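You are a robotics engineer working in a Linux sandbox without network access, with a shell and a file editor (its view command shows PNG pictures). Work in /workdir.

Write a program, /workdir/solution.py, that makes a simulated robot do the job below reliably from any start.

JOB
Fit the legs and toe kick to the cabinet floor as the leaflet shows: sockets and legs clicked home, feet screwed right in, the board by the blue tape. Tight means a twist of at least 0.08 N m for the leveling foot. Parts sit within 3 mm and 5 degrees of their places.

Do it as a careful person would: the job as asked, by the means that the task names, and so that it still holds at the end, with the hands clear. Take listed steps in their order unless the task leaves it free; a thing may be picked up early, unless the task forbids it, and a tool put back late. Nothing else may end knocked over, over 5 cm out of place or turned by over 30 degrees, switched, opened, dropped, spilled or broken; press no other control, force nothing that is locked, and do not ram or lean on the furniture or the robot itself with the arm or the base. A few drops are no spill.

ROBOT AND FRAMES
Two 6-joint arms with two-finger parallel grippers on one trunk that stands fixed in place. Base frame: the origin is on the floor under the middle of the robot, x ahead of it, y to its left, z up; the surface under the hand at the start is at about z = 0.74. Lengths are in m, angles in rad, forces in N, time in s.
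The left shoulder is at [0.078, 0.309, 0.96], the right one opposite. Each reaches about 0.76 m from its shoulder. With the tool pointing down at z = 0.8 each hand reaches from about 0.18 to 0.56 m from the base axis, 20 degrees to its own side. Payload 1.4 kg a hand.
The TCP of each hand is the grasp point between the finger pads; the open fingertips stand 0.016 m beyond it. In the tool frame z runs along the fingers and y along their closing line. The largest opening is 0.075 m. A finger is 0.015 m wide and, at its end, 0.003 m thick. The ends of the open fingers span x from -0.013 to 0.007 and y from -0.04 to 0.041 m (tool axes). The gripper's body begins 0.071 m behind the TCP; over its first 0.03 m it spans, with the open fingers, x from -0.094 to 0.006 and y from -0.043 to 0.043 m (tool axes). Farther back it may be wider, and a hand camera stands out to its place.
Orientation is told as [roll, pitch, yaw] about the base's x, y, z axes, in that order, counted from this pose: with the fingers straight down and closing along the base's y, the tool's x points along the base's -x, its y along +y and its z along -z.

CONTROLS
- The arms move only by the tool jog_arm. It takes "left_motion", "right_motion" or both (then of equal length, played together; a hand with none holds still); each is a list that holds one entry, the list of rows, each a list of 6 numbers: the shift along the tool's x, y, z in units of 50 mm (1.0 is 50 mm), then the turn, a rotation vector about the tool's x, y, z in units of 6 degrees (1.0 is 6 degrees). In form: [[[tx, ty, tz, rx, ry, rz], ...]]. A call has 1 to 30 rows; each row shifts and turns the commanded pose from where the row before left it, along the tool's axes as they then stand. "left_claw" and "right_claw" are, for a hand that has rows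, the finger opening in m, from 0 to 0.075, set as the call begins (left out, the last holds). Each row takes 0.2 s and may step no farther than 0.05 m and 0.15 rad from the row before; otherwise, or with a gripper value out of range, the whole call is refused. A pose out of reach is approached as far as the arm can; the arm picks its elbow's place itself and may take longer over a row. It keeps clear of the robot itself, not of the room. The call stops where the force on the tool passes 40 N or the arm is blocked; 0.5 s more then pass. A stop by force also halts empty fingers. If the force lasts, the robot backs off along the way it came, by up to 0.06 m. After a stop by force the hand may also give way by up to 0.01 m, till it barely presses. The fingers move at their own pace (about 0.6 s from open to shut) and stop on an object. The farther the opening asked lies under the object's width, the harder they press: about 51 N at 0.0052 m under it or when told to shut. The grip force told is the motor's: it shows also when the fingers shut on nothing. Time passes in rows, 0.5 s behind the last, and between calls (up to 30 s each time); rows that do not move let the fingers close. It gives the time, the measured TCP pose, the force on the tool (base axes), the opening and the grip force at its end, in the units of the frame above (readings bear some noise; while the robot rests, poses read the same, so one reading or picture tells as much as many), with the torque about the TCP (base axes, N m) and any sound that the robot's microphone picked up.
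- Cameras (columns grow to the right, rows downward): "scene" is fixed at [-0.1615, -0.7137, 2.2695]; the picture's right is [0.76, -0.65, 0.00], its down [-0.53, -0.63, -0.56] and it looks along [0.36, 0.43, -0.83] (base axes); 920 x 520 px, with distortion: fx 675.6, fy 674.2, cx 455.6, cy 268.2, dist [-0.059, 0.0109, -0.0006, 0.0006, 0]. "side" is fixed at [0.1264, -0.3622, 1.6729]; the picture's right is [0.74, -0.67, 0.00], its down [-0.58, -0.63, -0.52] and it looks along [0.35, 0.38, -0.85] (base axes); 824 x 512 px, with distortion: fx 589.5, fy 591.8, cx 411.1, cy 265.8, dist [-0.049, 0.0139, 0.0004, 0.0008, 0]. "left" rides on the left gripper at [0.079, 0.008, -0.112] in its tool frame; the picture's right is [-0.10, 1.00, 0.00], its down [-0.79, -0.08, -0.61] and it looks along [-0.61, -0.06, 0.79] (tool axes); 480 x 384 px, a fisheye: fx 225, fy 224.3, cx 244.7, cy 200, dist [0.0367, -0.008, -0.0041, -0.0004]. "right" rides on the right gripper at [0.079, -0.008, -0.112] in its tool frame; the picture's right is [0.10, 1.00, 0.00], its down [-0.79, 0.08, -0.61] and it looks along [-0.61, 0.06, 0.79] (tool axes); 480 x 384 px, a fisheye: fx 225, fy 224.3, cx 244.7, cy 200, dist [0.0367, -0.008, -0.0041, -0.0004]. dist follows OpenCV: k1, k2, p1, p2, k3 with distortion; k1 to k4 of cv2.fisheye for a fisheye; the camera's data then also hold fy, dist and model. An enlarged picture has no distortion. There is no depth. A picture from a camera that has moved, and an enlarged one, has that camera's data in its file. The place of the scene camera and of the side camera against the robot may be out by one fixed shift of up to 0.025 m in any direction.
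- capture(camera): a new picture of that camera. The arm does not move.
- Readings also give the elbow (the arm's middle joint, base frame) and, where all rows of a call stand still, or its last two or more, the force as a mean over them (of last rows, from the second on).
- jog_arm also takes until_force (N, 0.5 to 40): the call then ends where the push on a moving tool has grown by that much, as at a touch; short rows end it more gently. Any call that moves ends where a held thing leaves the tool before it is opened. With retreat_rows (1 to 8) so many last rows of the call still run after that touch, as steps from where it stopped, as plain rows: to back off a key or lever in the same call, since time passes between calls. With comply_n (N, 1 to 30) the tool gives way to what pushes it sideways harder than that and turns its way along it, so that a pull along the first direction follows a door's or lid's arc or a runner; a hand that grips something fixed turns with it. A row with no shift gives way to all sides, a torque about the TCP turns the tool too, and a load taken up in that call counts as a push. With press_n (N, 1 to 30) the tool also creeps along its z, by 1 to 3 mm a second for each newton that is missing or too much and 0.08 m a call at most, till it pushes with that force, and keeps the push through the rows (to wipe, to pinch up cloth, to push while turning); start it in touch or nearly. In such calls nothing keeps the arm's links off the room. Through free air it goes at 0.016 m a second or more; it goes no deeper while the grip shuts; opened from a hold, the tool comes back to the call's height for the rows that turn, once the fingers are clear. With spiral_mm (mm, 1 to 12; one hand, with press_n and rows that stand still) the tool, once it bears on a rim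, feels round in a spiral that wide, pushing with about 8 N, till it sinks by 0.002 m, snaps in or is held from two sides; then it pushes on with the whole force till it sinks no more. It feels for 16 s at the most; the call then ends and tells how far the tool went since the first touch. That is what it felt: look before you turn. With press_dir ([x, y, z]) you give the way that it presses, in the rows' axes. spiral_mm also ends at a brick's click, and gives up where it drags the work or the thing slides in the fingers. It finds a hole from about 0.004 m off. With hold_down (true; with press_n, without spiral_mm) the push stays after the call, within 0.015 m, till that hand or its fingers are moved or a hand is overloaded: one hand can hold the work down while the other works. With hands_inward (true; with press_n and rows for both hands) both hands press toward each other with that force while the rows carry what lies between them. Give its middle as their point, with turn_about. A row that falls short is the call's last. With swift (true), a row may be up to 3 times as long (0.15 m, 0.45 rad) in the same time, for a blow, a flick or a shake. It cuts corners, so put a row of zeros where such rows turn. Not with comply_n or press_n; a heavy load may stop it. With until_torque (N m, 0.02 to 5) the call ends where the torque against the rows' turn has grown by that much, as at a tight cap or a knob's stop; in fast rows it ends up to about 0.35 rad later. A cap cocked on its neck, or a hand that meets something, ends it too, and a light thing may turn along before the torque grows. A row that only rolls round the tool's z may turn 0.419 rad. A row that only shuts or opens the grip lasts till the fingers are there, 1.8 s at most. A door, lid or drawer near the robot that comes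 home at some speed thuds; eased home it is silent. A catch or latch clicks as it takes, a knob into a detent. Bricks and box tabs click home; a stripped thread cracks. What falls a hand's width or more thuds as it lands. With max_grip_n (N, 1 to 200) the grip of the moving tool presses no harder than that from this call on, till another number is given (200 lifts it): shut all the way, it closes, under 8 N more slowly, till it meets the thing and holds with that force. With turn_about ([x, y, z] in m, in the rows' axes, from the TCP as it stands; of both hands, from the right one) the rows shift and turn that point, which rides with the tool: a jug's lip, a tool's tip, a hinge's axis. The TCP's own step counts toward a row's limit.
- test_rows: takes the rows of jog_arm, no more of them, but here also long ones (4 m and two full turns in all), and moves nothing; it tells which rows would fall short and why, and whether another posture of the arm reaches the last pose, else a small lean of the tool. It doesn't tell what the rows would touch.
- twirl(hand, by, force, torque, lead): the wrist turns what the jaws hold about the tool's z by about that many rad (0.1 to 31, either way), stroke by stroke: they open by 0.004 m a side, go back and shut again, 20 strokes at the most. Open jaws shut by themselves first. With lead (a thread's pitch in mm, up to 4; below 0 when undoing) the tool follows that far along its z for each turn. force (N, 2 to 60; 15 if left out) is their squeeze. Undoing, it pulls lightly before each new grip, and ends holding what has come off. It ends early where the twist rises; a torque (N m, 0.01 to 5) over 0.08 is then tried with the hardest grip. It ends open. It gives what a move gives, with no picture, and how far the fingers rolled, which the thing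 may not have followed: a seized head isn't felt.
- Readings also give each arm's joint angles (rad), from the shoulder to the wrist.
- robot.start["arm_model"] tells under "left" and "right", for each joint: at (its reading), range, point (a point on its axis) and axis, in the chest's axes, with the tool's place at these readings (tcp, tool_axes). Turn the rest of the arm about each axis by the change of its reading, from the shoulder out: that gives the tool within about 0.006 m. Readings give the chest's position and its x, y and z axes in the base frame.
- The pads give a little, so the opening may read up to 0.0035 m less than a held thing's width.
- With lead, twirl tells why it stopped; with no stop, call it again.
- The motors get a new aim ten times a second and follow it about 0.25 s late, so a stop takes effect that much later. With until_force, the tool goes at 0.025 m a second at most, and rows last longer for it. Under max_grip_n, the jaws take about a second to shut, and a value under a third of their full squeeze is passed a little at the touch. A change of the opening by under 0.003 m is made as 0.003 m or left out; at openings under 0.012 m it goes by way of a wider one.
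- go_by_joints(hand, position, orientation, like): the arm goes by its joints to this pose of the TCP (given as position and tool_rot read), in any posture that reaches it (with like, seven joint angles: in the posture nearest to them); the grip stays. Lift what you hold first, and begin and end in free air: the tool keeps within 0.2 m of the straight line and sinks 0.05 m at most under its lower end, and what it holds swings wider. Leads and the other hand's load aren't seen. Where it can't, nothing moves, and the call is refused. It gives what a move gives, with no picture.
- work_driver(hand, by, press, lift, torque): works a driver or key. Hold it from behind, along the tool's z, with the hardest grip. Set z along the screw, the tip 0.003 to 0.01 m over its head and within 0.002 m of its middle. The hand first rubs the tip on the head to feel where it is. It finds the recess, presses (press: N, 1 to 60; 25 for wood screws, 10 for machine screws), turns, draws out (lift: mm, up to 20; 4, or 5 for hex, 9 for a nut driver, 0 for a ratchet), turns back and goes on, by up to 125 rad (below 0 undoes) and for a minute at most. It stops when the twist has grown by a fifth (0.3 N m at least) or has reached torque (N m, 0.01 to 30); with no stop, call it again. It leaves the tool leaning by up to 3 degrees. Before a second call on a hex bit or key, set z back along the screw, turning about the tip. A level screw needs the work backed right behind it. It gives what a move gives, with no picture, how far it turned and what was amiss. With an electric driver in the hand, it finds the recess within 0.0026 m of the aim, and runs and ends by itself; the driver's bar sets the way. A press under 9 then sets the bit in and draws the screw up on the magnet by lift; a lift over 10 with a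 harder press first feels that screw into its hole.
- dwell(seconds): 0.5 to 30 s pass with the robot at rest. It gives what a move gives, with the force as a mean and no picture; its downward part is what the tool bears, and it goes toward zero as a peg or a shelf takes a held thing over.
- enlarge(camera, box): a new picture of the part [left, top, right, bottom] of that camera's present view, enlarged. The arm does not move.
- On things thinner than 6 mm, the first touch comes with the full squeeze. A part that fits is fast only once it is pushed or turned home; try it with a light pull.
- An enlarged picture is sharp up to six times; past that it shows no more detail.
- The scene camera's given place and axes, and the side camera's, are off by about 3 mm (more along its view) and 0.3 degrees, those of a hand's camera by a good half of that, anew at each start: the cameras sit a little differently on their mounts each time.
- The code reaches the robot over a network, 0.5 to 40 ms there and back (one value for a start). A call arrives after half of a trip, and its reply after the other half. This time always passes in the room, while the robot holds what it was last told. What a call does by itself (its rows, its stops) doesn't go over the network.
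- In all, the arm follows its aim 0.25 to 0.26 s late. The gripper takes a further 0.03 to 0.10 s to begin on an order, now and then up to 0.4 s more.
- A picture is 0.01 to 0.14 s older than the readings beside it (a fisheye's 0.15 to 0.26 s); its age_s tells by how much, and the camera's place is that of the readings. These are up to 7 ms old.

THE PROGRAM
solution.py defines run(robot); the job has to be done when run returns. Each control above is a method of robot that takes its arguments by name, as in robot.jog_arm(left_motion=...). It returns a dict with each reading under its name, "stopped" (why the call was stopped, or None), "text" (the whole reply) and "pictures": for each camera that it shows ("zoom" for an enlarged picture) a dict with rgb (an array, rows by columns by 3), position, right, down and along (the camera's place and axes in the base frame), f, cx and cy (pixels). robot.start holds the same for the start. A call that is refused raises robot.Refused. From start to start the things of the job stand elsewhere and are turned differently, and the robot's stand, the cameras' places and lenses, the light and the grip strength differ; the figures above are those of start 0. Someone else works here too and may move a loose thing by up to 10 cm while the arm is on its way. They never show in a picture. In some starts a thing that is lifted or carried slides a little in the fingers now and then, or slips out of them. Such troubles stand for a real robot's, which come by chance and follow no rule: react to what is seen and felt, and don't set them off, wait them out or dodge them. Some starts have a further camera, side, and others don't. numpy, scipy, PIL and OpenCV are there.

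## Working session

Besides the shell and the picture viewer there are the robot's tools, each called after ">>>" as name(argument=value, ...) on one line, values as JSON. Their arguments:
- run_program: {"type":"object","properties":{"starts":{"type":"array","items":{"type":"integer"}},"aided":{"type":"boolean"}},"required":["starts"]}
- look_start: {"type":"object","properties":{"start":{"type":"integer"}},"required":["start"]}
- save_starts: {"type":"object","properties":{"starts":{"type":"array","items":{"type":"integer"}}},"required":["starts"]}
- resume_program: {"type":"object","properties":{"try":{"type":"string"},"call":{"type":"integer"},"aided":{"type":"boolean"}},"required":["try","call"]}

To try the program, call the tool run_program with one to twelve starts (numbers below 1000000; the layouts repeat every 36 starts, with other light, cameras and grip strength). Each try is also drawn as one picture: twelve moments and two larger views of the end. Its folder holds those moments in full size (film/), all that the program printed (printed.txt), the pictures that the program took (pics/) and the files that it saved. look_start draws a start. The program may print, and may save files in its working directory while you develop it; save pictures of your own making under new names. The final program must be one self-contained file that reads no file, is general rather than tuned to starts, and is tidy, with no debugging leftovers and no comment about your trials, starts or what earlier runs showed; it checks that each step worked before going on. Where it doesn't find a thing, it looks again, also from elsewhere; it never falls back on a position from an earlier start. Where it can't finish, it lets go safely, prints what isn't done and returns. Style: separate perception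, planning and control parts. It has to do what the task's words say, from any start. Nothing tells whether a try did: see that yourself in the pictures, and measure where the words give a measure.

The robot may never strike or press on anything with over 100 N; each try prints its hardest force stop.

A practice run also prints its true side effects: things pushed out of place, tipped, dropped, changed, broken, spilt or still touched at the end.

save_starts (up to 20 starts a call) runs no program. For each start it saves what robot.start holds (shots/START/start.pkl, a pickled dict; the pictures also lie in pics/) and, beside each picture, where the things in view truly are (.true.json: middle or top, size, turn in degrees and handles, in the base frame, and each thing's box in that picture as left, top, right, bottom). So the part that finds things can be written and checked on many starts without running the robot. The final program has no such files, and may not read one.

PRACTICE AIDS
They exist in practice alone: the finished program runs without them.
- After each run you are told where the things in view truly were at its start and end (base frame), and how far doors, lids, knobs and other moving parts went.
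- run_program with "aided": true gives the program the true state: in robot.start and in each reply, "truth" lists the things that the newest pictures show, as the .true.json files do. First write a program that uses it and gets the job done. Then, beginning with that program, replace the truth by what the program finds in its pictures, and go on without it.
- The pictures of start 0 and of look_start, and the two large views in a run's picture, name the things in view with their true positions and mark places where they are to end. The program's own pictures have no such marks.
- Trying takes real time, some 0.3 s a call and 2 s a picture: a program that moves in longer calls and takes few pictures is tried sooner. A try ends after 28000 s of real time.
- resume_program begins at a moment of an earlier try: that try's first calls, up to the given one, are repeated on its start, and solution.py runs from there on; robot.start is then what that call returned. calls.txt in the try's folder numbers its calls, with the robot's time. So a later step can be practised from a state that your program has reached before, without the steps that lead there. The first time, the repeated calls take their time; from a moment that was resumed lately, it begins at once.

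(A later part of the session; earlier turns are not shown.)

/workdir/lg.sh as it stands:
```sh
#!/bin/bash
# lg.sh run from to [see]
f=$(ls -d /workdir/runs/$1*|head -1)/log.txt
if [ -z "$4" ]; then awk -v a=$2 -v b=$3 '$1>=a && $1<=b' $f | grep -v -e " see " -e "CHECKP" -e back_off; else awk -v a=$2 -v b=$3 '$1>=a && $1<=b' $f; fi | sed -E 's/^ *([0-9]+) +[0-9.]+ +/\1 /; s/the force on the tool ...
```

>>> run_program(starts=[1,2,6,8,10,11,13,14,16,17,21,25], aided=true)

```text
start 1: the program ran to its end; ended at 519 s after 403 calls; force stops 0; side effects: none; picture: runs/032_start1/film.png
truly, at the start (base frame, m): cabinet floor middle [0.369, 0.237, 0.749], turned -89.0 degrees; toe kick clip middle [0.267, -0.13, 0.755], turned 165.0 degrees; toe kick clip middle [0.398, -0.156, 0.755], turned -74.0 degrees; toe kick board middle [0.568, 0.22, 0.784], turned -90.0 degrees; leg socket middle [0.273, 0.488, 0.763], turned -90.0 degrees; cabinet leg middle [0.241, 0.551, 0.756], turned -175.0 degrees; leveling foot middle [0.301, -0.224, 0.759], turned -151.0 degrees; leg socket middle [0.358, 0.488, 0.763], turned -90.0 degrees; cabinet leg middle [0.337, 0.586, 0.756], turned 44.0 degrees; leveling foot middle [0.357, -0.048, 0.759], turned -90.0 degrees; leg socket middle [0.443, 0.488, 0.763], turned -90.0 degrees; cabinet leg middle [0.468, 0.577, 0.756], turned 71.0 degrees; leveling foot middle [0.553, -0.149, 0.759], turned 47.0 degrees; leg socket middle [0.528, 0.488, 0.763], turned -90.0 degrees; cabinet leg middle [0.541, 0.564, 0.756], turned 70.0 degrees; leveling foot middle [0.577, -0.04, 0.759], turned 72.0 degrees
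truly, at the end (base frame, m): cabinet floor middle [0.369, 0.237, 0.749], turned -89.0 degrees; toe kick clip middle [0.458, 0.392, 0.78], turned -90.0 degrees; toe kick clip middle [0.461, 0.082, 0.779], turned -90.0 degrees; toe kick board middle [0.49, 0.23, 0.809], turned -90.0 degrees; leg socket middle [0.273, 0.488, 0.763], turned -90.0 degrees; cabinet leg middle [0.241, 0.551, 0.756], turned -175.0 degrees; leveling foot middle [0.301, -0.224, 0.759], turned -151.0 degrees; leg socket middle [0.449, 0.082, 0.767], turned -100.0 degrees; cabinet leg middle [0.337, 0.586, 0.756], turned 44.0 degrees; leveling foot middle [0.357, -0.048, 0.759], turned -90.0 degrees; leg socket middle [0.446, 0.392, 0.767], turned -90.0 degrees; cabinet leg middle [0.468, 0.577, 0.756], turned 71.0 degrees; leveling foot middle [0.553, -0.149, 0.759], turned 47.0 degrees; leg socket middle [0.528, 0.488, 0.763], turned -90.0 degrees; cabinet leg middle [0.541, 0.564, 0.756], turned 70.0 degrees; leveling foot middle [0.577, -0.04, 0.759], turned 72.0 degrees
Setback: the clip would not go into its place.
Setback: the cabinet floor is not where it was.
Setback: no way was found to bring the board to its place.
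Setback: no way was found to bring the board to its place.
Setback: no way was found to bring the board to its place.
t 519 n 403 fitted 13

start 2: the program ran to its end; ended at 579 s after 405 calls; force stops 0; side effects: none; picture: runs/032_start2/film.png
truly, at the start (base frame, m): cabinet floor middle [0.366, 0.084, 0.749], turned -88.0 degrees; toe kick clip middle [0.372, -0.318, 0.755], turned 117.0 degrees; toe kick clip middle [0.483, -0.379, 0.755], turned 157.0 degrees; toe kick board middle [0.568, 0.07, 0.784], turned -90.0 degrees; leg socket middle [0.273, 0.338, 0.763], turned -90.0 degrees; cabinet leg middle [0.214, 0.429, 0.756], turned 1.0 degrees; leveling foot middle [0.272, -0.198, 0.759], turned -90.0 degrees; leg socket middle [0.358, 0.338, 0.763], turned -90.0 degrees; cabinet leg middle [0.312, 0.421, 0.756], turned 147.0 degrees; leveling foot middle [0.259, -0.276, 0.759], turned -47.0 degrees; leg socket middle [0.443, 0.338, 0.763], turned -90.0 degrees; cabinet leg middle [0.403, 0.443, 0.756], turned 104.0 degrees; leveling foot middle [0.45, -0.234, 0.759], turned -4.0 degrees; leg socket middle [0.525, 0.383, 0.761], turned 20.0 degrees; cabinet leg middle [0.601, 0.454, 0.756], turned -143.0 degrees; leveling foot middle [0.556, -0.236, 0.759], turned -127.0 degrees
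truly, at the end (base frame, m): cabinet floor middle [0.387, 0.084, 0.749], turned -89.0 degrees; toe kick clip middle [0.479, -0.069, 0.779], turned -89.0 degrees; toe kick clip middle [0.474, 0.241, 0.779], turned -89.0 degrees; toe kick board middle [0.506, 0.077, 0.81], turned -89.0 degrees; leg socket middle [0.462, 0.241, 0.767], turned -108.0 degrees; cabinet leg middle [0.214, 0.429, 0.756], turned 1.0 degrees; leveling foot middle [0.272, -0.198, 0.759], turned -90.0 degrees; leg socket middle [0.358, 0.338, 0.763], turned -90.0 degrees; cabinet leg middle [0.312, 0.421, 0.756], turned 147.0 degrees; leveling foot middle [0.259, -0.276, 0.759], turned -47.0 degrees; leg socket middle [0.468, -0.069, 0.767], turned -133.0 degrees; cabinet leg middle [0.403, 0.443, 0.756], turned 104.0 degrees; leveling foot middle [0.45, -0.234, 0.759], turned -4.0 degrees; leg socket middle [0.525, 0.383, 0.761], turned 20.0 degrees; cabinet leg middle [0.601, 0.454, 0.756], turned -143.0 degrees; leveling foot middle [0.556, -0.236, 0.759], turned -127.0 degrees
Setback: the board is not quite in its place.
Setback: the board is not quite in its place.
t 580 n 405 fitted 13

start 6: the program ran to its end; ended at 778 s after 633 calls; force stops 0; side effects: none; picture: runs/032_start6/film.png
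truly, at the start (base frame, m): cabinet floor middle [0.335, 0.173, 0.749], turned -87.0 degrees; toe kick clip middle [0.323, -0.191, 0.755], turned -93.0 degrees; toe kick clip middle [0.427, -0.274, 0.755], turned 26.0 degrees; toe kick board middle [0.518, 0.17, 0.784], turned -90.0 degrees; leg socket middle [0.223, 0.438, 0.763], turned -90.0 degrees; cabinet leg middle [0.201, 0.578, 0.756], turned -41.0 degrees; leveling foot middle [0.187, -0.132, 0.759], turned -32.0 degrees; leg socket middle [0.308, 0.438, 0.763], turned -90.0 degrees; cabinet leg middle [0.305, 0.586, 0.756], turned -180.0 degrees; leveling foot middle [0.297, -0.304, 0.759], turned 153.0 degrees; leg socket middle [0.393, 0.438, 0.763], turned -90.0 degrees; cabinet leg middle [0.355, 0.518, 0.756], turned -107.0 degrees; leveling foot middle [0.427, -0.18, 0.759], turned 147.0 degrees; leg socket middle [0.5, 0.485, 0.762], turned -173.0 degrees; cabinet leg middle [0.492, 0.556, 0.756], turned 177.0 degrees; leveling foot middle [0.52, -0.206, 0.759], turned -6.0 degrees
truly, at the end (base frame, m): cabinet floor middle [0.364, 0.175, 0.749], turned -90.0 degrees; toe kick clip middle [0.454, 0.33, 0.778], turned -89.0 degrees; toe kick clip middle [0.455, 0.021, 0.778], turned -84.0 degrees; toe kick board middle [0.392, 0.156, 0.782], turned -90.0 degrees; leg socket middle [0.223, 0.438, 0.763], turned -90.0 degrees; cabinet leg middle [0.201, 0.578, 0.756], turned -41.0 degrees; leveling foot middle [0.187, -0.132, 0.759], turned -32.0 degrees; leg socket middle [0.442, 0.02, 0.767], turned -170.0 degrees; cabinet leg middle [0.305, 0.586, 0.756], turned -180.0 degrees; leveling foot middle [0.297, -0.304, 0.759], turned 153.0 degrees; leg socket middle [0.442, 0.33, 0.767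], turned -100.0 degrees; cabinet leg middle [0.355, 0.518, 0.756], turned -107.0 degrees; leveling foot middle [0.427, -0.18, 0.759], turned 147.0 degrees; leg socket middle [0.5, 0.485, 0.762], turned -173.0 degrees; cabinet leg middle [0.492, 0.556, 0.756], turned 177.0 degrees; leveling foot middle [0.52, -0.206, 0.759], turned -6.0 degrees
Setback: the clip did not go right home.
Setback: the board is not quite in its place.
Setback: the board is not quite in its place.
Setback: the board is not quite in its place.
Setback: the board is not quite in its place.
t 778 n 633 fitted 12

start 8: the program ran to its end; ended at 534 s after 362 calls; force stops 0; side effects: none; picture: runs/032_start8/film.png
truly, at the start (base frame, m): cabinet floor middle [0.425, 0.168, 0.749], turned -97.0 degrees; toe kick clip middle [0.392, -0.262, 0.755], turned -126.0 degrees; toe kick clip middle [0.559, -0.307, 0.755], turned 81.0 degrees; toe kick board middle [0.618, 0.17, 0.784], turned -90.0 degrees; leg socket middle [0.323, 0.438, 0.763], turned -90.0 degrees; cabinet leg middle [0.305, 0.574, 0.756], turned 128.0 degrees; leveling foot middle [0.293, -0.222, 0.759], turned -36.0 degrees; leg socket middle [0.408, 0.438, 0.763], turned -90.0 degrees; cabinet leg middle [0.426, 0.518, 0.756], turned -166.0 degrees; leveling foot middle [0.407, -0.098, 0.759], turned -90.0 degrees; leg socket middle [0.493, 0.438, 0.763], turned -90.0 degrees; cabinet leg middle [0.558, 0.57, 0.756], turned -161.0 degrees; leveling foot middle [0.322, -0.099, 0.759], turned 82.0 degrees; leg socket middle [0.578, 0.438, 0.763], turned -90.0 degrees; cabinet leg middle [0.625, 0.5, 0.78], turned -103.0 degrees; leveling foot middle [0.614, -0.119, 0.759], turned 150.0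 degrees
truly, at the end (base frame, m): cabinet floor middle [0.438, 0.168, 0.749], turned -95.0 degrees; toe kick clip middle [0.542, 0.314, 0.779], turned -95.0 degrees; toe kick clip middle [0.513, 0.005, 0.779], turned -96.0 degrees; toe kick board middle [0.558, 0.156, 0.809], turned -95.0 degrees; leg socket middle [0.323, 0.438, 0.763], turned -90.0 degrees; cabinet leg middle [0.305, 0.574, 0.756], turned 128.0 degrees; leveling foot middle [0.293, -0.222, 0.759], turned -36.0 degrees; leg socket middle [0.53, 0.315, 0.767], turned -30.0 degrees; cabinet leg middle [0.426, 0.518, 0.756], turned -166.0 degrees; leveling foot middle [0.407, -0.098, 0.759], turned -90.0 degrees; leg socket middle [0.501, 0.006, 0.767], turned -140.0 degrees; cabinet leg middle [0.558, 0.57, 0.756], turned -161.0 degrees; leveling foot middle [0.322, -0.099, 0.759], turned 82.0 degrees; leg socket middle [0.578, 0.438, 0.763], turned -90.0 degrees; cabinet leg middle [0.625, 0.5, 0.78], turned -103.0 degrees; leveling foot middle [0.614, -0.119, 0.759], turned 150.0 degrees
Setback: the board is not quite in its place.
Setback: the cabinet floor is not where it was.
Setback: no way was found to bring the board to its place.
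Setback: no way was found to bring the board to its place.
t 534 n 362 fitted 13

start 10: the program ran to its end; ended at 512 s after 335 calls; force stops 1, the hardest at 40 N; side effects: none; picture: runs/032_start10/film.png
truly, at the start (base frame, m): cabinet floor middle [0.479, 0.01, 0.749], turned -94.0 degrees; toe kick clip middle [0.37, -0.42, 0.755], turned 125.0 degrees; toe kick clip middle [0.63, -0.323, 0.755], turned -83.0 degrees; toe kick board middle [0.668, 0.02, 0.784], turned -90.0 degrees; leg socket middle [0.373, 0.288, 0.763], turned -90.0 degrees; cabinet leg middle [0.385, 0.361, 0.756], turned -176.0 degrees; leveling foot middle [0.495, -0.326, 0.759], turned -34.0 degrees; leg socket middle [0.458, 0.288, 0.763], turned -90.0 degrees; cabinet leg middle [0.463, 0.35, 0.78], turned -84.0 degrees; leveling foot middle [0.457, -0.248, 0.759], turned -90.0 degrees; leg socket middle [0.543, 0.288, 0.763], turned -90.0 degrees; cabinet leg middle [0.549, 0.392, 0.756], turned -39.0 degrees; leveling foot middle [0.727, -0.411, 0.759], turned 170.0 degrees; leg socket middle [0.628, 0.288, 0.763], turned -90.0 degrees; cabinet leg middle [0.648, 0.373, 0.78], turned -96.0 degrees; leveling foot middle [0.471, -0.42, 0.759], turned 48.0 degrees
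truly, at the end (base frame, m): cabinet floor middle [0.476, 0.007, 0.749], turned -93.0 degrees; toe kick clip middle [0.556, -0.153, 0.778], turned -93.0 degrees; toe kick clip middle [0.574, 0.156, 0.778], turned -96.0 degrees; toe kick board middle [0.668, 0.019, 0.784], turned -90.0 degrees; leg socket middle [0.544, -0.152, 0.767], turned -164.0 degrees; cabinet leg middle [0.385, 0.361, 0.756], turned -176.0 degrees; leveling foot middle [0.495, -0.326, 0.759], turned -34.0 degrees; leg socket middle [0.458, 0.288, 0.763], turned -90.0 degrees; cabinet leg middle [0.463, 0.35, 0.78], turned -84.0 degrees; leveling foot middle [0.457, -0.248, 0.759], turned -90.0 degrees; leg socket middle [0.563, 0.158, 0.767], turned -108.0 degrees; cabinet leg middle [0.549, 0.392, 0.756], turned -39.0 degrees; leveling foot middle [0.727, -0.411, 0.759], turned 170.0 degrees; leg socket middle [0.628, 0.288, 0.763], turned -90.0 degrees; cabinet leg middle [0.648, 0.373, 0.78], turned -96.0 degrees; leveling foot middle [0.471, -0.42, 0.759], turned 48.0 degrees
Setback: the clip did not go right home.
Setback: the board slipped out of the hand.
Setback: the board slipped out of the hand.
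Setback: the right arm did not get through (stopped in row 8 (right hand): the force on the tool passed its limit at 40 N (the readings are from after the stop); the commanded pose is now the measured one).
Setback: the right arm did not get through (stopped in row 6 (right hand): the held thing left the tool; the commanded pose is now the measured one).
t 512 n 335 fitted 12

start 11: the program ran to its end; ended at 502 s after 374 calls; force stops 0; side effects: none; picture: runs/032_start11/film.png
truly, at the start (base frame, m): cabinet floor middle [0.38, 0.276, 0.749], turned -89.0 degrees; toe kick clip middle [0.33, -0.102, 0.755], turned -80.0 degrees; toe kick clip middle [0.447, -0.115, 0.755], turned -105.0 degrees; toe kick board middle [0.567, 0.281, 0.784], turned -90.0 degrees; leg socket middle [0.273, 0.538, 0.763], turned -90.0 degrees; cabinet leg middle [0.249, 0.644, 0.756], turned -5.0 degrees; leveling foot middle [0.445, -0.206, 0.759], turned -47.0 degrees; leg socket middle [0.358, 0.538, 0.763], turned -90.0 degrees; cabinet leg middle [0.367, 0.622, 0.756], turned 22.0 degrees; leveling foot middle [0.638, 0.022, 0.759], turned -5.0 degrees; leg socket middle [0.443, 0.538, 0.763], turned -90.0 degrees; cabinet leg middle [0.479, 0.603, 0.756], turned 115.0 degrees; leveling foot middle [0.229, -0.004, 0.759], turned 121.0 degrees; leg socket middle [0.528, 0.538, 0.763], turned -90.0 degrees; cabinet leg middle [0.597, 0.616, 0.756], turned -76.0 degrees; leveling foot middle [0.61, -0.122, 0.759], turned -61.0 degrees
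truly, at the end (base frame, m): cabinet floor middle [0.38, 0.276, 0.749], turned -89.0 degrees; toe kick clip middle [0.468, 0.432, 0.78], turned -89.0 degrees; toe kick clip middle [0.473, 0.122, 0.779], turned -89.0 degrees; toe kick board middle [0.503, 0.278, 0.809], turned -89.0 degrees; leg socket middle [0.461, 0.122, 0.767], turned -85.0 degrees; cabinet leg middle [0.249, 0.644, 0.756], turned -5.0 degrees; leveling foot middle [0.445, -0.206, 0.759], turned -47.0 degrees; leg socket middle [0.456, 0.432, 0.767], turned -89.0 degrees; cabinet leg middle [0.367, 0.622, 0.756], turned 22.0 degrees; leveling foot middle [0.638, 0.022, 0.759], turned -5.0 degrees; leg socket middle [0.443, 0.538, 0.763], turned -90.0 degrees; cabinet leg middle [0.479, 0.603, 0.756], turned 115.0 degrees; leveling foot middle [0.229, -0.004, 0.759], turned 121.0 degrees; leg socket middle [0.528, 0.538, 0.763], turned -90.0 degrees; cabinet leg middle [0.597, 0.616, 0.756], turned -76.0 degrees; leveling foot middle [0.61, -0.122, 0.759], turned -61.0 degrees
Setback: the left arm did not get through (stopped in row 7 (left hand): the held thing left the tool; the commanded pose is now the measured one).
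Setback: the left arm fell short of its goal.
t 502 n 374 fitted 13

start 13: the program ran to its end; ended at 562 s after 424 calls; force stops 0; side effects: none; picture: runs/032_start13/film.png
truly, at the start (base frame, m): cabinet floor middle [0.367, 0.072, 0.749], turned -89.0 degrees; toe kick clip middle [0.614, -0.268, 0.755], turned -20.0 degrees; toe kick clip middle [0.446, -0.309, 0.755], turned -91.0 degrees; toe kick board middle [0.568, 0.07, 0.784], turned -90.0 degrees; leg socket middle [0.273, 0.338, 0.763], turned -90.0 degrees; cabinet leg middle [0.287, 0.433, 0.756], turned 174.0 degrees; leveling foot middle [0.272, -0.198, 0.759], turned -90.0 degrees; leg socket middle [0.358, 0.338, 0.763], turned -90.0 degrees; cabinet leg middle [0.383, 0.423, 0.756], turned -118.0 degrees; leveling foot middle [0.357, -0.198, 0.759], turned -90.0 degrees; leg socket middle [0.443, 0.338, 0.763], turned -90.0 degrees; cabinet leg middle [0.582, 0.442, 0.756], turned 79.0 degrees; leveling foot middle [0.442, -0.198, 0.759], turned -90.0 degrees; leg socket middle [0.528, 0.338, 0.763], turned -90.0 degrees; cabinet leg middle [0.507, 0.424, 0.756], turned -102.0 degrees; leveling foot middle [0.295, -0.335, 0.759], turned -62.0 degrees
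truly, at the end (base frame, m): cabinet floor middle [0.383, 0.069, 0.749], turned -90.0 degrees; toe kick clip middle [0.474, -0.086, 0.779], turned -90.0 degrees; toe kick clip middle [0.472, 0.225, 0.779], turned -89.0 degrees; toe kick board middle [0.502, 0.067, 0.81], turned -90.0 degrees; leg socket middle [0.46, 0.224, 0.767], turned -115.0 degrees; cabinet leg middle [0.287, 0.433, 0.756], turned 174.0 degrees; leveling foot middle [0.272, -0.198, 0.759], turned -90.0 degrees; leg socket middle [0.358, 0.338, 0.763], turned -90.0 degrees; cabinet leg middle [0.383, 0.423, 0.756], turned -118.0 degrees; leveling foot middle [0.357, -0.198, 0.759], turned -90.0 degrees; leg socket middle [0.462, -0.086, 0.767], turned -134.0 degrees; cabinet leg middle [0.582, 0.442, 0.756], turned 79.0 degrees; leveling foot middle [0.442, -0.198, 0.759], turned -90.0 degrees; leg socket middle [0.528, 0.338, 0.763], turned -90.0 degrees; cabinet leg middle [0.507, 0.424, 0.756], turned -102.0 degrees; leveling foot middle [0.295, -0.335, 0.759], turned -62.0 degrees
Setback: the left arm fell short of its goal.
Setback: the board is not quite in its place.
Setback: the board is not quite in its place.
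t 562 n 424 fitted 13

start 14: the program ran to its end; ended at 479 s after 335 calls; force stops 0; side effects: none; picture: runs/032_start14/film.png
truly, at the start (base frame, m): cabinet floor middle [0.375, 0.202, 0.749], turned -92.0 degrees; toe kick clip middle [0.289, -0.18, 0.755], turned -90.0 degrees; toe kick clip middle [0.478, -0.149, 0.755], turned -116.0 degrees; toe kick board middle [0.568, 0.22, 0.784], turned -90.0 degrees; leg socket middle [0.273, 0.488, 0.763], turned -90.0 degrees; cabinet leg middle [0.322, 0.587, 0.756], turned 129.0 degrees; leveling foot middle [0.296, -0.084, 0.759], turned 114.0 degrees; leg socket middle [0.358, 0.488, 0.763], turned -90.0 degrees; cabinet leg middle [0.402, 0.628, 0.756], turned -91.0 degrees; leveling foot middle [0.582, -0.145, 0.759], turned 142.0 degrees; leg socket middle [0.443, 0.488, 0.763], turned -90.0 degrees; cabinet leg middle [0.471, 0.547, 0.756], turned 175.0 degrees; leveling foot middle [0.439, -0.252, 0.759], turned 5.0 degrees; leg socket middle [0.528, 0.488, 0.763], turned -90.0 degrees; cabinet leg middle [0.642, 0.529, 0.78], turned -105.0 degrees; leveling foot middle [0.608, -0.049, 0.759], turned -64.0 degrees
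truly, at the end (base frame, m): cabinet floor middle [0.375, 0.202, 0.749], turned -92.0 degrees; toe kick clip middle [0.47, 0.353, 0.779], turned -94.0 degrees; toe kick clip middle [0.461, 0.044, 0.779], turned -92.0 degrees; toe kick board middle [0.497, 0.203, 0.809], turned -92.0 degrees; leg socket middle [0.273, 0.488, 0.763], turned -90.0 degrees; cabinet leg middle [0.322, 0.587, 0.756], turned 129.0 degrees; leveling foot middle [0.296, -0.084, 0.759], turned 114.0 degrees; leg socket middle [0.448, 0.044, 0.767], turned 164.0 degrees; cabinet leg middle [0.402, 0.628, 0.756], turned -91.0 degrees; leveling foot middle [0.582, -0.145, 0.759], turned 142.0 degrees; leg socket middle [0.458, 0.354, 0.767], turned -97.0 degrees; cabinet leg middle [0.471, 0.547, 0.756], turned 175.0 degrees; leveling foot middle [0.439, -0.252, 0.759], turned 5.0 degrees; leg socket middle [0.528, 0.488, 0.763], turned -90.0 degrees; cabinet leg middle [0.642, 0.529, 0.78], turned -105.0 degrees; leveling foot middle [0.608, -0.049, 0.759], turned -64.0 degrees
Setback: a clip lies otherwise than it seemed.
Setback: the cabinet floor is not where it was.
Setback: no way was found to bring the board to its place.
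Setback: no way was found to bring the board to its place.
Setback: no way was found to bring the board to its place.
t 479 n 335 fitted 13

start 16: the program ran to its end; ended at 424 s after 295 calls; force stops 0; side effects: none; picture: runs/032_start16/film.png
truly, at the start (base frame, m): cabinet floor middle [0.371, 0.066, 0.749], turned -87.0 degrees; toe kick clip middle [0.368, -0.287, 0.755], turned -67.0 degrees; toe kick clip middle [0.576, -0.303, 0.755], turned 48.0 degrees; toe kick board middle [0.568, 0.07, 0.784], turned -90.0 degrees; leg socket middle [0.273, 0.338, 0.763], turned -90.0 degrees; cabinet leg middle [0.297, 0.398, 0.756], turned -180.0 degrees; leveling foot middle [0.272, -0.198, 0.759], turned -90.0 degrees; leg socket middle [0.358, 0.338, 0.763], turned -90.0 degrees; cabinet leg middle [0.338, 0.454, 0.756], turned 11.0 degrees; leveling foot middle [0.46, -0.279, 0.759], turned -115.0 degrees; leg socket middle [0.443, 0.338, 0.763], turned -90.0 degrees; cabinet leg middle [0.414, 0.42, 0.756], turned -139.0 degrees; leveling foot middle [0.442, -0.198, 0.759], turned -90.0 degrees; leg socket middle [0.528, 0.338, 0.763], turned -90.0 degrees; cabinet leg middle [0.541, 0.435, 0.756], turned 87.0 degrees; leveling foot middle [0.526, -0.405, 0.759], turned 75.0 degrees
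truly, at the end (base frame, m): cabinet floor middle [0.371, 0.065, 0.749], turned -87.0 degrees; toe kick clip middle [0.453, 0.225, 0.779], turned -87.0 degrees; toe kick clip middle [0.469, -0.085, 0.78], turned -87.0 degrees; toe kick board middle [0.493, 0.07, 0.809], turned -87.0 degrees; leg socket middle [0.273, 0.338, 0.763], turned -90.0 degrees; cabinet leg middle [0.297, 0.398, 0.756], turned -180.0 degrees; leveling foot middle [0.272, -0.198, 0.759], turned -90.0 degrees; leg socket middle [0.457, -0.085, 0.767], turned -146.0 degrees; cabinet leg middle [0.338, 0.454, 0.756], turned 11.0 degrees; leveling foot middle [0.46, -0.279, 0.759], turned -115.0 degrees; leg socket middle [0.442, 0.224, 0.767], turned -102.0 degrees; cabinet leg middle [0.414, 0.42, 0.756], turned -139.0 degrees; leveling foot middle [0.442, -0.198, 0.759], turned -90.0 degrees; leg socket middle [0.528, 0.338, 0.763], turned -90.0 degrees; cabinet leg middle [0.541, 0.435, 0.756], turned 87.0 degrees; leveling foot middle [0.526, -0.405, 0.759], turned 75.0 degrees
Setback: the board is not quite in its place.
Setback: the board is not where the hand can take it.
Setback: the board is not where the hand can take it.
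Setback: the board is not where the hand can take it.
t 424 n 295 fitted 12

start 17: the program ran to its end; ended at 432 s after 298 calls; force stops 0; side effects: none; picture: runs/032_start17/film.png
truly, at the start (base frame, m): cabinet floor middle [0.223, 0.473, 0.749], turned -43.0 degrees; toe kick clip middle [0.444, 0.18, 0.755], turned 179.0 degrees; toe kick clip middle [0.526, 0.253, 0.755], turned 176.0 degrees; toe kick board middle [0.352, 0.593, 0.784], turned -45.0 degrees; leg socket middle [-0.09, 0.557, 0.762], turned 44.0 degrees; cabinet leg middle [-0.107, 0.65, 0.756], turned -121.0 degrees; leveling foot middle [0.333, 0.194, 0.759], turned -45.0 degrees; leg socket middle [0.014, 0.633, 0.763], turned -45.0 degrees; cabinet leg middle [-0.023, 0.707, 0.756], turned -23.0 degrees; leveling foot middle [0.64, 0.212, 0.759], turned -119.0 degrees; leg socket middle [0.074, 0.693, 0.763], turned -45.0 degrees; cabinet leg middle [0.011, 0.772, 0.756], turned -94.0 degrees; leveling foot middle [0.415, 0.084, 0.759], turned -137.0 degrees; leg socket middle [0.134, 0.753, 0.763], turned -45.0 degrees; cabinet leg middle [0.101, 0.845, 0.756], turned -79.0 degrees; leveling foot middle [0.647, 0.456, 0.759], turned -67.0 degrees
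truly, at the end (base frame, m): cabinet floor middle [0.224, 0.473, 0.749], turned -43.0 degrees; toe kick clip middle [0.171, 0.645, 0.78], turned -43.0 degrees; toe kick clip middle [0.399, 0.435, 0.78], turned -43.0 degrees; toe kick board middle [0.307, 0.564, 0.809], turned -43.0 degrees; leg socket middle [-0.09, 0.557, 0.762], turned 44.0 degrees; cabinet leg middle [-0.107, 0.65, 0.756], turned -121.0 degrees; leveling foot middle [0.333, 0.194, 0.759], turned -45.0 degrees; leg socket middle [0.391, 0.426, 0.767], turned -79.0 degrees; cabinet leg middle [-0.023, 0.707, 0.756], turned -23.0 degrees; leveling foot middle [0.64, 0.212, 0.759], turned -119.0 degrees; leg socket middle [0.163, 0.636, 0.767], turned -47.0 degrees; cabinet leg middle [0.011, 0.772, 0.756], turned -94.0 degrees; leveling foot middle [0.415, 0.084, 0.759], turned -137.0 degrees; leg socket middle [0.134, 0.753, 0.763], turned -45.0 degrees; cabinet leg middle [0.101, 0.845, 0.756], turned -79.0 degrees; leveling foot middle [0.647, 0.456, 0.759], turned -67.0 degrees
Setback: the cabinet floor is not where it was.
Setback: something is in the fingers' way to the board.
Setback: something is in the fingers' way to the board.
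Setback: something is in the fingers' way to the board.
t 432 n 298 fitted 13

start 21: the program ran to its end; ended at 1174 s after 800 calls; force stops 0; side effects: none; picture: runs/032_start21/film.png
truly, at the start (base frame, m): cabinet floor middle [0.474, 0.074, 0.749], turned -94.0 degrees; toe kick clip middle [0.539, -0.381, 0.755], turned 81.0 degrees; toe kick clip middle [0.761, -0.188, 0.755], turned 15.0 degrees; toe kick board middle [0.668, 0.07, 0.784], turned -90.0 degrees; leg socket middle [0.372, 0.391, 0.762], turned 47.0 degrees; cabinet leg middle [0.391, 0.466, 0.756], turned -110.0 degrees; leveling foot middle [0.372, -0.198, 0.759], turned -90.0 degrees; leg socket middle [0.458, 0.338, 0.763], turned -90.0 degrees; cabinet leg middle [0.453, 0.401, 0.78], turned -93.0 degrees; leveling foot middle [0.457, -0.198, 0.759], turned -90.0 degrees; leg socket middle [0.538, 0.379, 0.761], turned 66.0 degrees; cabinet leg middle [0.486, 0.468, 0.756], turned 16.0 degrees; leveling foot middle [0.385, -0.279, 0.759], turned -120.0 degrees; leg socket middle [0.628, 0.338, 0.763], turned -90.0 degrees; cabinet leg middle [0.625, 0.441, 0.756], turned -10.0 degrees; leveling foot middle [0.574, -0.233, 0.759], turned -171.0 degrees
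truly, at the end (base frame, m): cabinet floor middle [0.446, 0.075, 0.749], turned -95.0 degrees; toe kick clip middle [0.548, 0.222, 0.778], turned -96.0 degrees; toe kick clip middle [0.648, -0.228, 0.755], turned 125.0 degrees; toe kick board middle [0.668, 0.07, 0.784], turned -90.0 degrees; leg socket middle [0.536, 0.224, 0.767], turned -1.0 degrees; cabinet leg middle [0.391, 0.466, 0.756], turned -110.0 degrees; leveling foot middle [0.372, -0.198, 0.759], turned -90.0 degrees; leg socket middle [0.458, 0.338, 0.763], turned -90.0 degrees; cabinet leg middle [0.453, 0.401, 0.78], turned -93.0 degrees; leveling foot middle [0.457, -0.198, 0.759], turned -90.0 degrees; leg socket middle [0.511, -0.085, 0.767], turned -22.0 degrees; cabinet leg middle [0.486, 0.468, 0.756], turned 16.0 degrees; leveling foot middle [0.385, -0.279, 0.759], turned -120.0 degrees; leg socket middle [0.628, 0.338, 0.763], turned -90.0 degrees; cabinet leg middle [0.625, 0.441, 0.756], turned -10.0 degrees; leveling foot middle [0.572, -0.233, 0.759], turned -171.0 degrees
Setback: no clip is at hand.
Setback: no clip is at hand.
Setback: no clip is at hand.
Setback: no clip is at hand.
t 1174 n 800 fitted 3
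CRASH AssertionError('cap') [('play', 1372), ('call', 1342), ('h', 2580), ('g', 2498)]

start 25: the program ran to its end; ended at 617 s after 461 calls; force stops 0; side effects: none; picture: runs/032_start25/film.png
truly, at the start (base frame, m): cabinet floor middle [0.343, 0.208, 0.749], turned -89.0 degrees; toe kick clip middle [0.293, -0.177, 0.755], turned -7.0 degrees; toe kick clip middle [0.423, -0.229, 0.755], turned 13.0 degrees; toe kick board middle [0.518, 0.22, 0.784], turned -90.0 degrees; leg socket middle [0.223, 0.488, 0.763], turned -90.0 degrees; cabinet leg middle [0.223, 0.569, 0.756], turned 154.0 degrees; leveling foot middle [0.206, -0.201, 0.759], turned 23.0 degrees; leg socket middle [0.308, 0.488, 0.763], turned -90.0 degrees; cabinet leg middle [0.308, 0.593, 0.78], turned -60.0 degrees; leveling foot middle [0.539, -0.126, 0.759], turned 10.0 degrees; leg socket middle [0.393, 0.488, 0.763], turned -90.0 degrees; cabinet leg middle [0.369, 0.613, 0.756], turned -84.0 degrees; leveling foot middle [0.392, -0.048, 0.759], turned -90.0 degrees; leg socket middle [0.478, 0.488, 0.763], turned -90.0 degrees; cabinet leg middle [0.549, 0.563, 0.756], turned -28.0 degrees; leveling foot middle [0.477, -0.048, 0.759], turned -90.0 degrees
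truly, at the end (base frame, m): cabinet floor middle [0.343, 0.208, 0.749], turned -89.0 degrees; toe kick clip middle [0.436, 0.054, 0.779], turned -90.0 degrees; toe kick clip middle [0.432, 0.364, 0.779], turned -89.0 degrees; toe kick board middle [0.465, 0.207, 0.809], turned -89.0 degrees; leg socket middle [0.223, 0.488, 0.763], turned -90.0 degrees; cabinet leg middle [0.223, 0.569, 0.756], turned 154.0 degrees; leveling foot middle [0.206, -0.201, 0.759], turned 23.0 degrees; leg socket middle [0.308, 0.488, 0.763], turned -90.0 degrees; cabinet leg middle [0.308, 0.593, 0.78], turned -60.0 degrees; leveling foot middle [0.539, -0.126, 0.759], turned 10.0 degrees; leg socket middle [0.424, 0.054, 0.767], turned -165.0 degrees; cabinet leg middle [0.369, 0.613, 0.756], turned -84.0 degrees; leveling foot middle [0.392, -0.048, 0.759], turned -90.0 degrees; leg socket middle [0.42, 0.364, 0.767], turned -90.0 degrees; cabinet leg middle [0.549, 0.563, 0.756], turned -28.0 degrees; leveling foot middle [0.477, -0.048, 0.759], turned -90.0 degrees
Setback: a clip lies otherwise than it seemed.
Setback: the board is not quite in its place.
Setback: the board is not quite in its place.
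Setback: the board is not where the hand can take it.
Setback: the board is not where the hand can take it.
t 617 n 461 fitted 12
```

```bash
cd /workdir; cat /tmp/bash_jobs.1000/f0337e80b6ee/stdout | cut -c1-200; cat m0.txt | cut -c1-300; n=$(grep "CHECKPOINT board" runs/032_start2/log.txt | head -1 | awk '{print $1}'); ./lg.sh 032_start2 $n $((n+75)) 1
```

```text
0 fit 15 n564 t1219 Pulll25/19 RAKE-legl48/70 Bl x-32 p20 sk30 ln4 79s
3 fit 15 n559 t1211 Bl x-2 p20 sk9 ln0 98s
6 fit 15 n523 t1147 Bl x-1 p10 sk3 ln0 53s
9 fit 15 n534 t1146 Bl x-3 p20 sk12 ln0 62s
12 fit 15 n544 t1180 Bl x-1 p20 sk15 ln0 82s
15 fit 15 n543 t1190 Pulll20/38 Bl x-2 p20 sk24 ln1 51s
18 fit 15 n567 t1238 Pulll25/38 RAKE-legl40/70 Bl x-32 p20 sk27 ln2 84s
21 fit 15 n594 t1285 Pulll25/38 RAKE-clipr54/50 RAKE-clipr40/70 Bl x-32 p20 sk33 ln4 118s
24 fit 15 n578 t1259 RAKE-footr48/50 Br x66 p40 sk21 ln3 108s
27 fit 15 n569 t1254 Pulll35/38 Br x67 p40 sk33 ln3 73s
30 fit 15 n540 t1162 Bl x1 p10 sk6 ln0 63s
33 fit 15 n546 t1190 Bl x-2 p20 sk6 ln0 148s
3 fit 15 n560 t1213 Sl28 Sl0 Sl0 Sl0 Cr55 Cr33_ Cl55 Ll50 Ll50 Ll0_ Ll55 Ll30_ Lr50 Fr10 (r5/120) Fl36 (l0/120) Fr0 (r0/120) Fr28 (l0/120) Bl x-3 p20 sk12 ln0 120s
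9 fit 15 n549 t1193 Sl20 Sl0 Sl0 Sl10 Cr33_ Cl50 Cl48_ Cl44 Ll50 Ll64 Ll59 Ll60 Fr10 (r5/120) Fl20 (l0/120) Fr0 (r0/120) Fr44 (l0/120) Bl x-0 p20 sk6 ln0 84s
3 fit 15 n560 t1213 Sl28 Sl0 Sl0 Sl0 Cr55 Cr33_ Cl55 Ll50 Ll50 Ll0_ Ll55 Ll30_ Lr50 Fr10 (r5/120) Fl36 (l0/120) Fr0 (r0/120) Fr28 (l0/120) Bl x-3 p20 sk12 ln0 120s
9 fit 15 n549 t1193 Sl20 Sl0 Sl0 Sl10 Cr33_ Cl50 Cl48_ Cl44 Ll50 Ll64 Ll59 Ll60 Fr10 (r5/120) Fl20 (l0/120) Fr0 (r0/120) Fr44 (l0/120) Bl x-0 p20 sk6 ln0 84s
206 see #96 clip m0.88 d0.80 v0.87 [-0.2 -0.4 0.2][0.0 -0.2 0.4]
206 height_of_fitted > h 0.2 T:c(0 13 20 t0 y1) s(-0 1 9 t0 y-44)
206 CHECKPOINT board
206 find_board
210 see #97 panel m0.85 d0.85 v0.53 [3.4 -1.1 0.4][-0.1 -0.2 0.0]
210 see #97 board m0.88 d0.88 v0.96 [2.1 -21.5 -0.0][0.0 -0.0 -2.2]
210 find_board > [21.5 201.3 -18.1][0.0 0.0 -2.2] T:board[21.0 201.4 26.0] t0 y-2
210 take_board left board@[571.8 70.3 783.9]/0 c2.3 lean20 al20 final 18
212 see #98 panel m0.78 d0.78 v0.32 [-1.3 -0.0 -0.2][-0.4 -0.2 0.0]
214 see #99 panel m0.77 d0.77 v0.31 [-0.4 0.1 0.4][-0.2 -0.1 0.0]
214 close_in > [0.4 0.5 -0.1][0.5 0.1 0.1]
215 grip > w 12.2
223 grip > w 11.6
223 insert_board left
226 post_watcher > [396.3 3.7 327.9]
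227 see #101 panel m0.79 d0.79 v0.33 [0.7 -2.1 -0.1][-0.3 -0.1 -0.4]
228 see #102 panel m0.93 d0.93 v0.55 [-1.0 -9.2 -1.0][0.6 -0.2 -0.0]
228 see #102 board m0.84 d0.72 v0.69 [-1.8 5.9 -0.1][-1.1 -0.1 0.3]
229 see #103 panel m0.76 d0.76 v0.34 [1.2 7.3 1.2][-0.1 0.1 -0.3]
229 see #103 board m0.90 d0.90 v0.25 [0.8 1.1 -1.0][0.0 -0.1 0.0]
229 gauge_held_board > [-15.5 2.2 45.8][6.7 0.2 0.6] F[3. -1. -3.] T:board[-6.0 114.3 98.0] t6 y0
231 see #104 panel m0.83 d0.83 v0.33 [-1.1 1.8 -0.6][-0.5 0.1 0.3]
232 see #105 panel m0.91 d0.91 v0.51 [-1.0 0.1 -3.0][-0.1 0.3 0.3]
232 see #105 board m0.82 d0.81 v0.71 [1.4 -3.9 -1.4][0.1 0.4 0.0]
233 see #106 panel m0.83 d0.83 v0.34 [0.6 -0.2 1.8][-0.0 0.1 -0.2]
233 see #106 board m0.88 d0.88 v0.25 [-1.7 -3.4 3.6][-0.1 -0.7 -0.1]
233 gauge_held_board > [9.4 3.4 38.5][1.2 0.7 -0.0] F[-0. 0. -2.] T:board[9.2 119.8 89.0] t1 y0
235 see #107 panel m0.83 d0.83 v0.31 [0.7 1.3 0.0][0.1 -0.1 0.1]
236 see #108 panel m0.91 d0.91 v0.52 [-1.4 -1.1 -2.0][-0.1 0.1 0.1]
236 see #108 board m0.87 d0.84 v0.71 [0.4 1.0 -0.9][0.3 0.1 0.1]
237 see #109 panel m0.82 d0.82 v0.31 [1.2 1.0 1.4][0.0 0.0 -0.1]
237 see #109 board m0.83 d0.83 v0.25 [-0.5 -1.0 1.2][-0.0 -0.5 -0.0]
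237 gauge_held_board > [1.7 -0.7 31.4][-0.2 0.1 0.5] F[0. 0. -2.] T:board[1.1 116.0 82.0] t1 y0
239 see #110 panel m0.82 d0.82 v0.31 [0.3 0.8 0.3][0.1 -0.1 -0.0]
240 see #111 panel m0.89 d0.89 v0.55 [-0.5 -11.1 0.8][0.5 -0.3 -0.1]
240 see #111 board m0.78 d0.67 v0.71 [-1.7 6.7 -0.1][-1.1 -0.1 -0.0]
241 see #112 panel m0.80 d0.80 v0.34 [0.8 8.6 0.0][0.0 0.1 -0.3]
241 see #112 board m0.80 d0.80 v0.25 [1.7 4.8 -3.3][0.5 0.3 0.3]
241 gauge_held_board > [-9.9 0.7 27.5][-0.4 -0.6 0.1] F[-0. -0. -2.] T:board[0.1 117.1 82.0] t1 y0
243 see #113 panel m0.87 d0.87 v0.38 [-0.5 1.4 1.3][-0.6 -0.3 0.4]
244 see #114 panel m0.92 d0.92 v0.51 [-1.4 -0.7 -3.8][-0.1 0.5 0.1]
244 see #114 board m0.86 d0.86 v0.71 [1.7 -1.6 0.3][-0.1 0.4 0.2]
245 see #115 panel m0.87 d0.87 v0.38 [1.2 0.7 3.1][-0.1 -0.3 -0.0]
245 see #115 board m0.83 d0.83 v0.25 [-2.1 -4.9 4.5][-0.3 -0.7 -0.2]
245 gauge_held_board > [10.9 -0.4 34.3][0.2 -0.3 -0.9] F[-0. 1. -2.] T:board[9.0 115.8 86.0] t0 y-1
247 see #116 panel m0.87 d0.87 v0.40 [1.0 1.4 1.4][0.0 -0.4 0.1]
248 see #117 panel m0.92 d0.92 v0.52 [-2.2 -2.3 -4.4][0.0 0.7 -0.1]
248 see #117 board m0.90 d0.87 v0.69 [1.0 2.3 0.1][0.3 -0.1 0.2]
249 see #118 panel m0.87 d0.87 v0.40 [2.1 2.0 3.9][-0.0 -0.5 0.1]
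249 see #118 board m0.81 d0.81 v0.25 [-1.1 -2.3 2.2][-0.2 -0.3 -0.1]
249 gauge_held_board > [0.9 -1.5 30.6][-0.5 0.3 0.0] F[1. -0. -2.] T:board[0.0 115.1 82.0] t1 y0
250 go > 11.6/0N d 10.2 off[0.5 0.5 -0.0][-0.2 -0.2 0.1] F[-0. 0. -2.] T[-0.01 0.03 0.02]
251 go > 31.6/0N d 29.6 off[0.6 0.0 0.0][-0.2 -0.2 0.1] F[-0. 0. -1.] T[-0.03 0.06 0.04]
252 go > 29.6/5N d 29.1 off[0.9 0.4 0.0][-0.2 -0.4 0.1] F[-2. 0. 2.] T[-0.13 0.01 -0.02]
253 go > 29.1/8N d 28.9 off[0.7 0.5 0.0][0.1 -0.4 0.0] F[-2. 0. 5.] T[ 0.03 0.05 -0.06]
254 go > 28.9/8N d 29.0 off[0.7 0.5 0.0][0.1 -0.4 0.0] F[-2. 0. 5.] T[-0.02 0.06 -0.07]
255 go > 29.0/5N d 28.9 off[1.0 0.3 0.0][-0.1 -0.2 0.1] F[-3. 1. -0.] T[-0.31 0. 0. ]
256 go > 28.9/10N d 29.3 off[1.3 1.2 0.0][0.1 -0.3 0.1] F[-2. 1. 7.] T[ 0. 0.06 -0.07]
259 see #119 panel m0.85 d0.85 v0.38 [0.2 0.6 0.3][0.1 -0.3 0.0]
260 see #120 panel m0.89 d0.89 v0.54 [-1.4 -12.0 -1.5][0.6 0.3 -0.3]
260 see #120 board m0.77 d0.77 v0.62 [-1.9 7.1 0.1][-0.4 0.2 -0.1]
261 see #121 panel m0.81 d0.81 v0.40 [1.8 9.0 2.1][-0.1 -0.5 0.1]
261 see #121 board m0.47 d0.47 v0.24 [1.7 4.5 -3.7][0.4 0.2 0.2]
261 gauge_held_board > [-5.5 -1.5 0.7][-0.4 -0.7 0.1] F[4. -2. -1.] T:board[0.1 117.1 53.0] t1 y0
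265 see #122 panel m0.86 d0.86 v0.38 [-1.4 2.1 -0.4][-0.3 0.1 0.1]
266 see #123 panel m0.89 d0.89 v0.53 [-0.4 -11.0 -1.7][0.5 0.3 -0.2]
266 see #123 board m0.84 d0.78 v0.61 [-0.9 4.1 -0.4][-0.4 0.1 0.2]
267 see #124 panel m0.86 d0.86 v0.39 [0.4 10.4 1.5][-0.4 -0.2 0.2]
267 see #124 board m0.51 d0.51 v0.25 [1.5 3.3 -3.0][0.3 0.1 0.1]
267 gauge_held_board > [-6.9 -0.1 -1.8][-0.4 -0.4 0.3] F[3. -0. -1.] T:board[2.0 116.0 53.0] t1 y0
271 see #125 panel m0.87 d0.87 v0.38 [0.6 1.4 -0.4][-0.2 -0.0 0.2]
272 see #126 panel m0.90 d0.90 v0.52 [-2.0 -2.4 -3.7][-0.0 0.7 -0.1]
272 see #126 board m0.86 d0.86 v0.61 [1.9 -5.3 -1.2][0.8 0.1 0.1]
273 see #127 panel m0.86 d0.86 v0.37 [1.9 2.2 3.3][0.0 -0.4 0.2]
273 see #127 board m0.40 d0.40 v0.23 [-1.3 -2.9 3.2][-0.2 -0.4 -0.1]
273 gauge_held_board > [3.1 0.6 -2.6][0.0 0.4 0.3] F[3. -1. 1.] T:board[7.0 114.8 53.0] t0 y0
277 see #128 panel m0.82 d0.82 v0.29 [0.1 -0.2 0.1][0.1 -0.0 -0.1]
278 see #129 panel m0.92 d0.92 v0.51 [-1.9 -2.0 -3.4][-0.0 0.5 -0.1]
278 see #129 board m0.87 d0.87 v0.60 [0.0 0.3 -0.9][0.2 -0.1 -0.1]
279 see #130 panel m0.81 d0.81 v0.29 [1.6 1.5 1.9][0.2 -0.0 -0.0]
279 see #130 board m0.40 d0.40 v0.26 [-1.3 -2.7 3.3][-0.1 -0.7 -0.1]
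279 gauge_held_board > [-0.9 1.7 -3.1][0.6 0.4 0.5] F[3. -1. -0.] T:board[3.0 116.0 53.0] t1 y0
279 let_go left 0.0300
```

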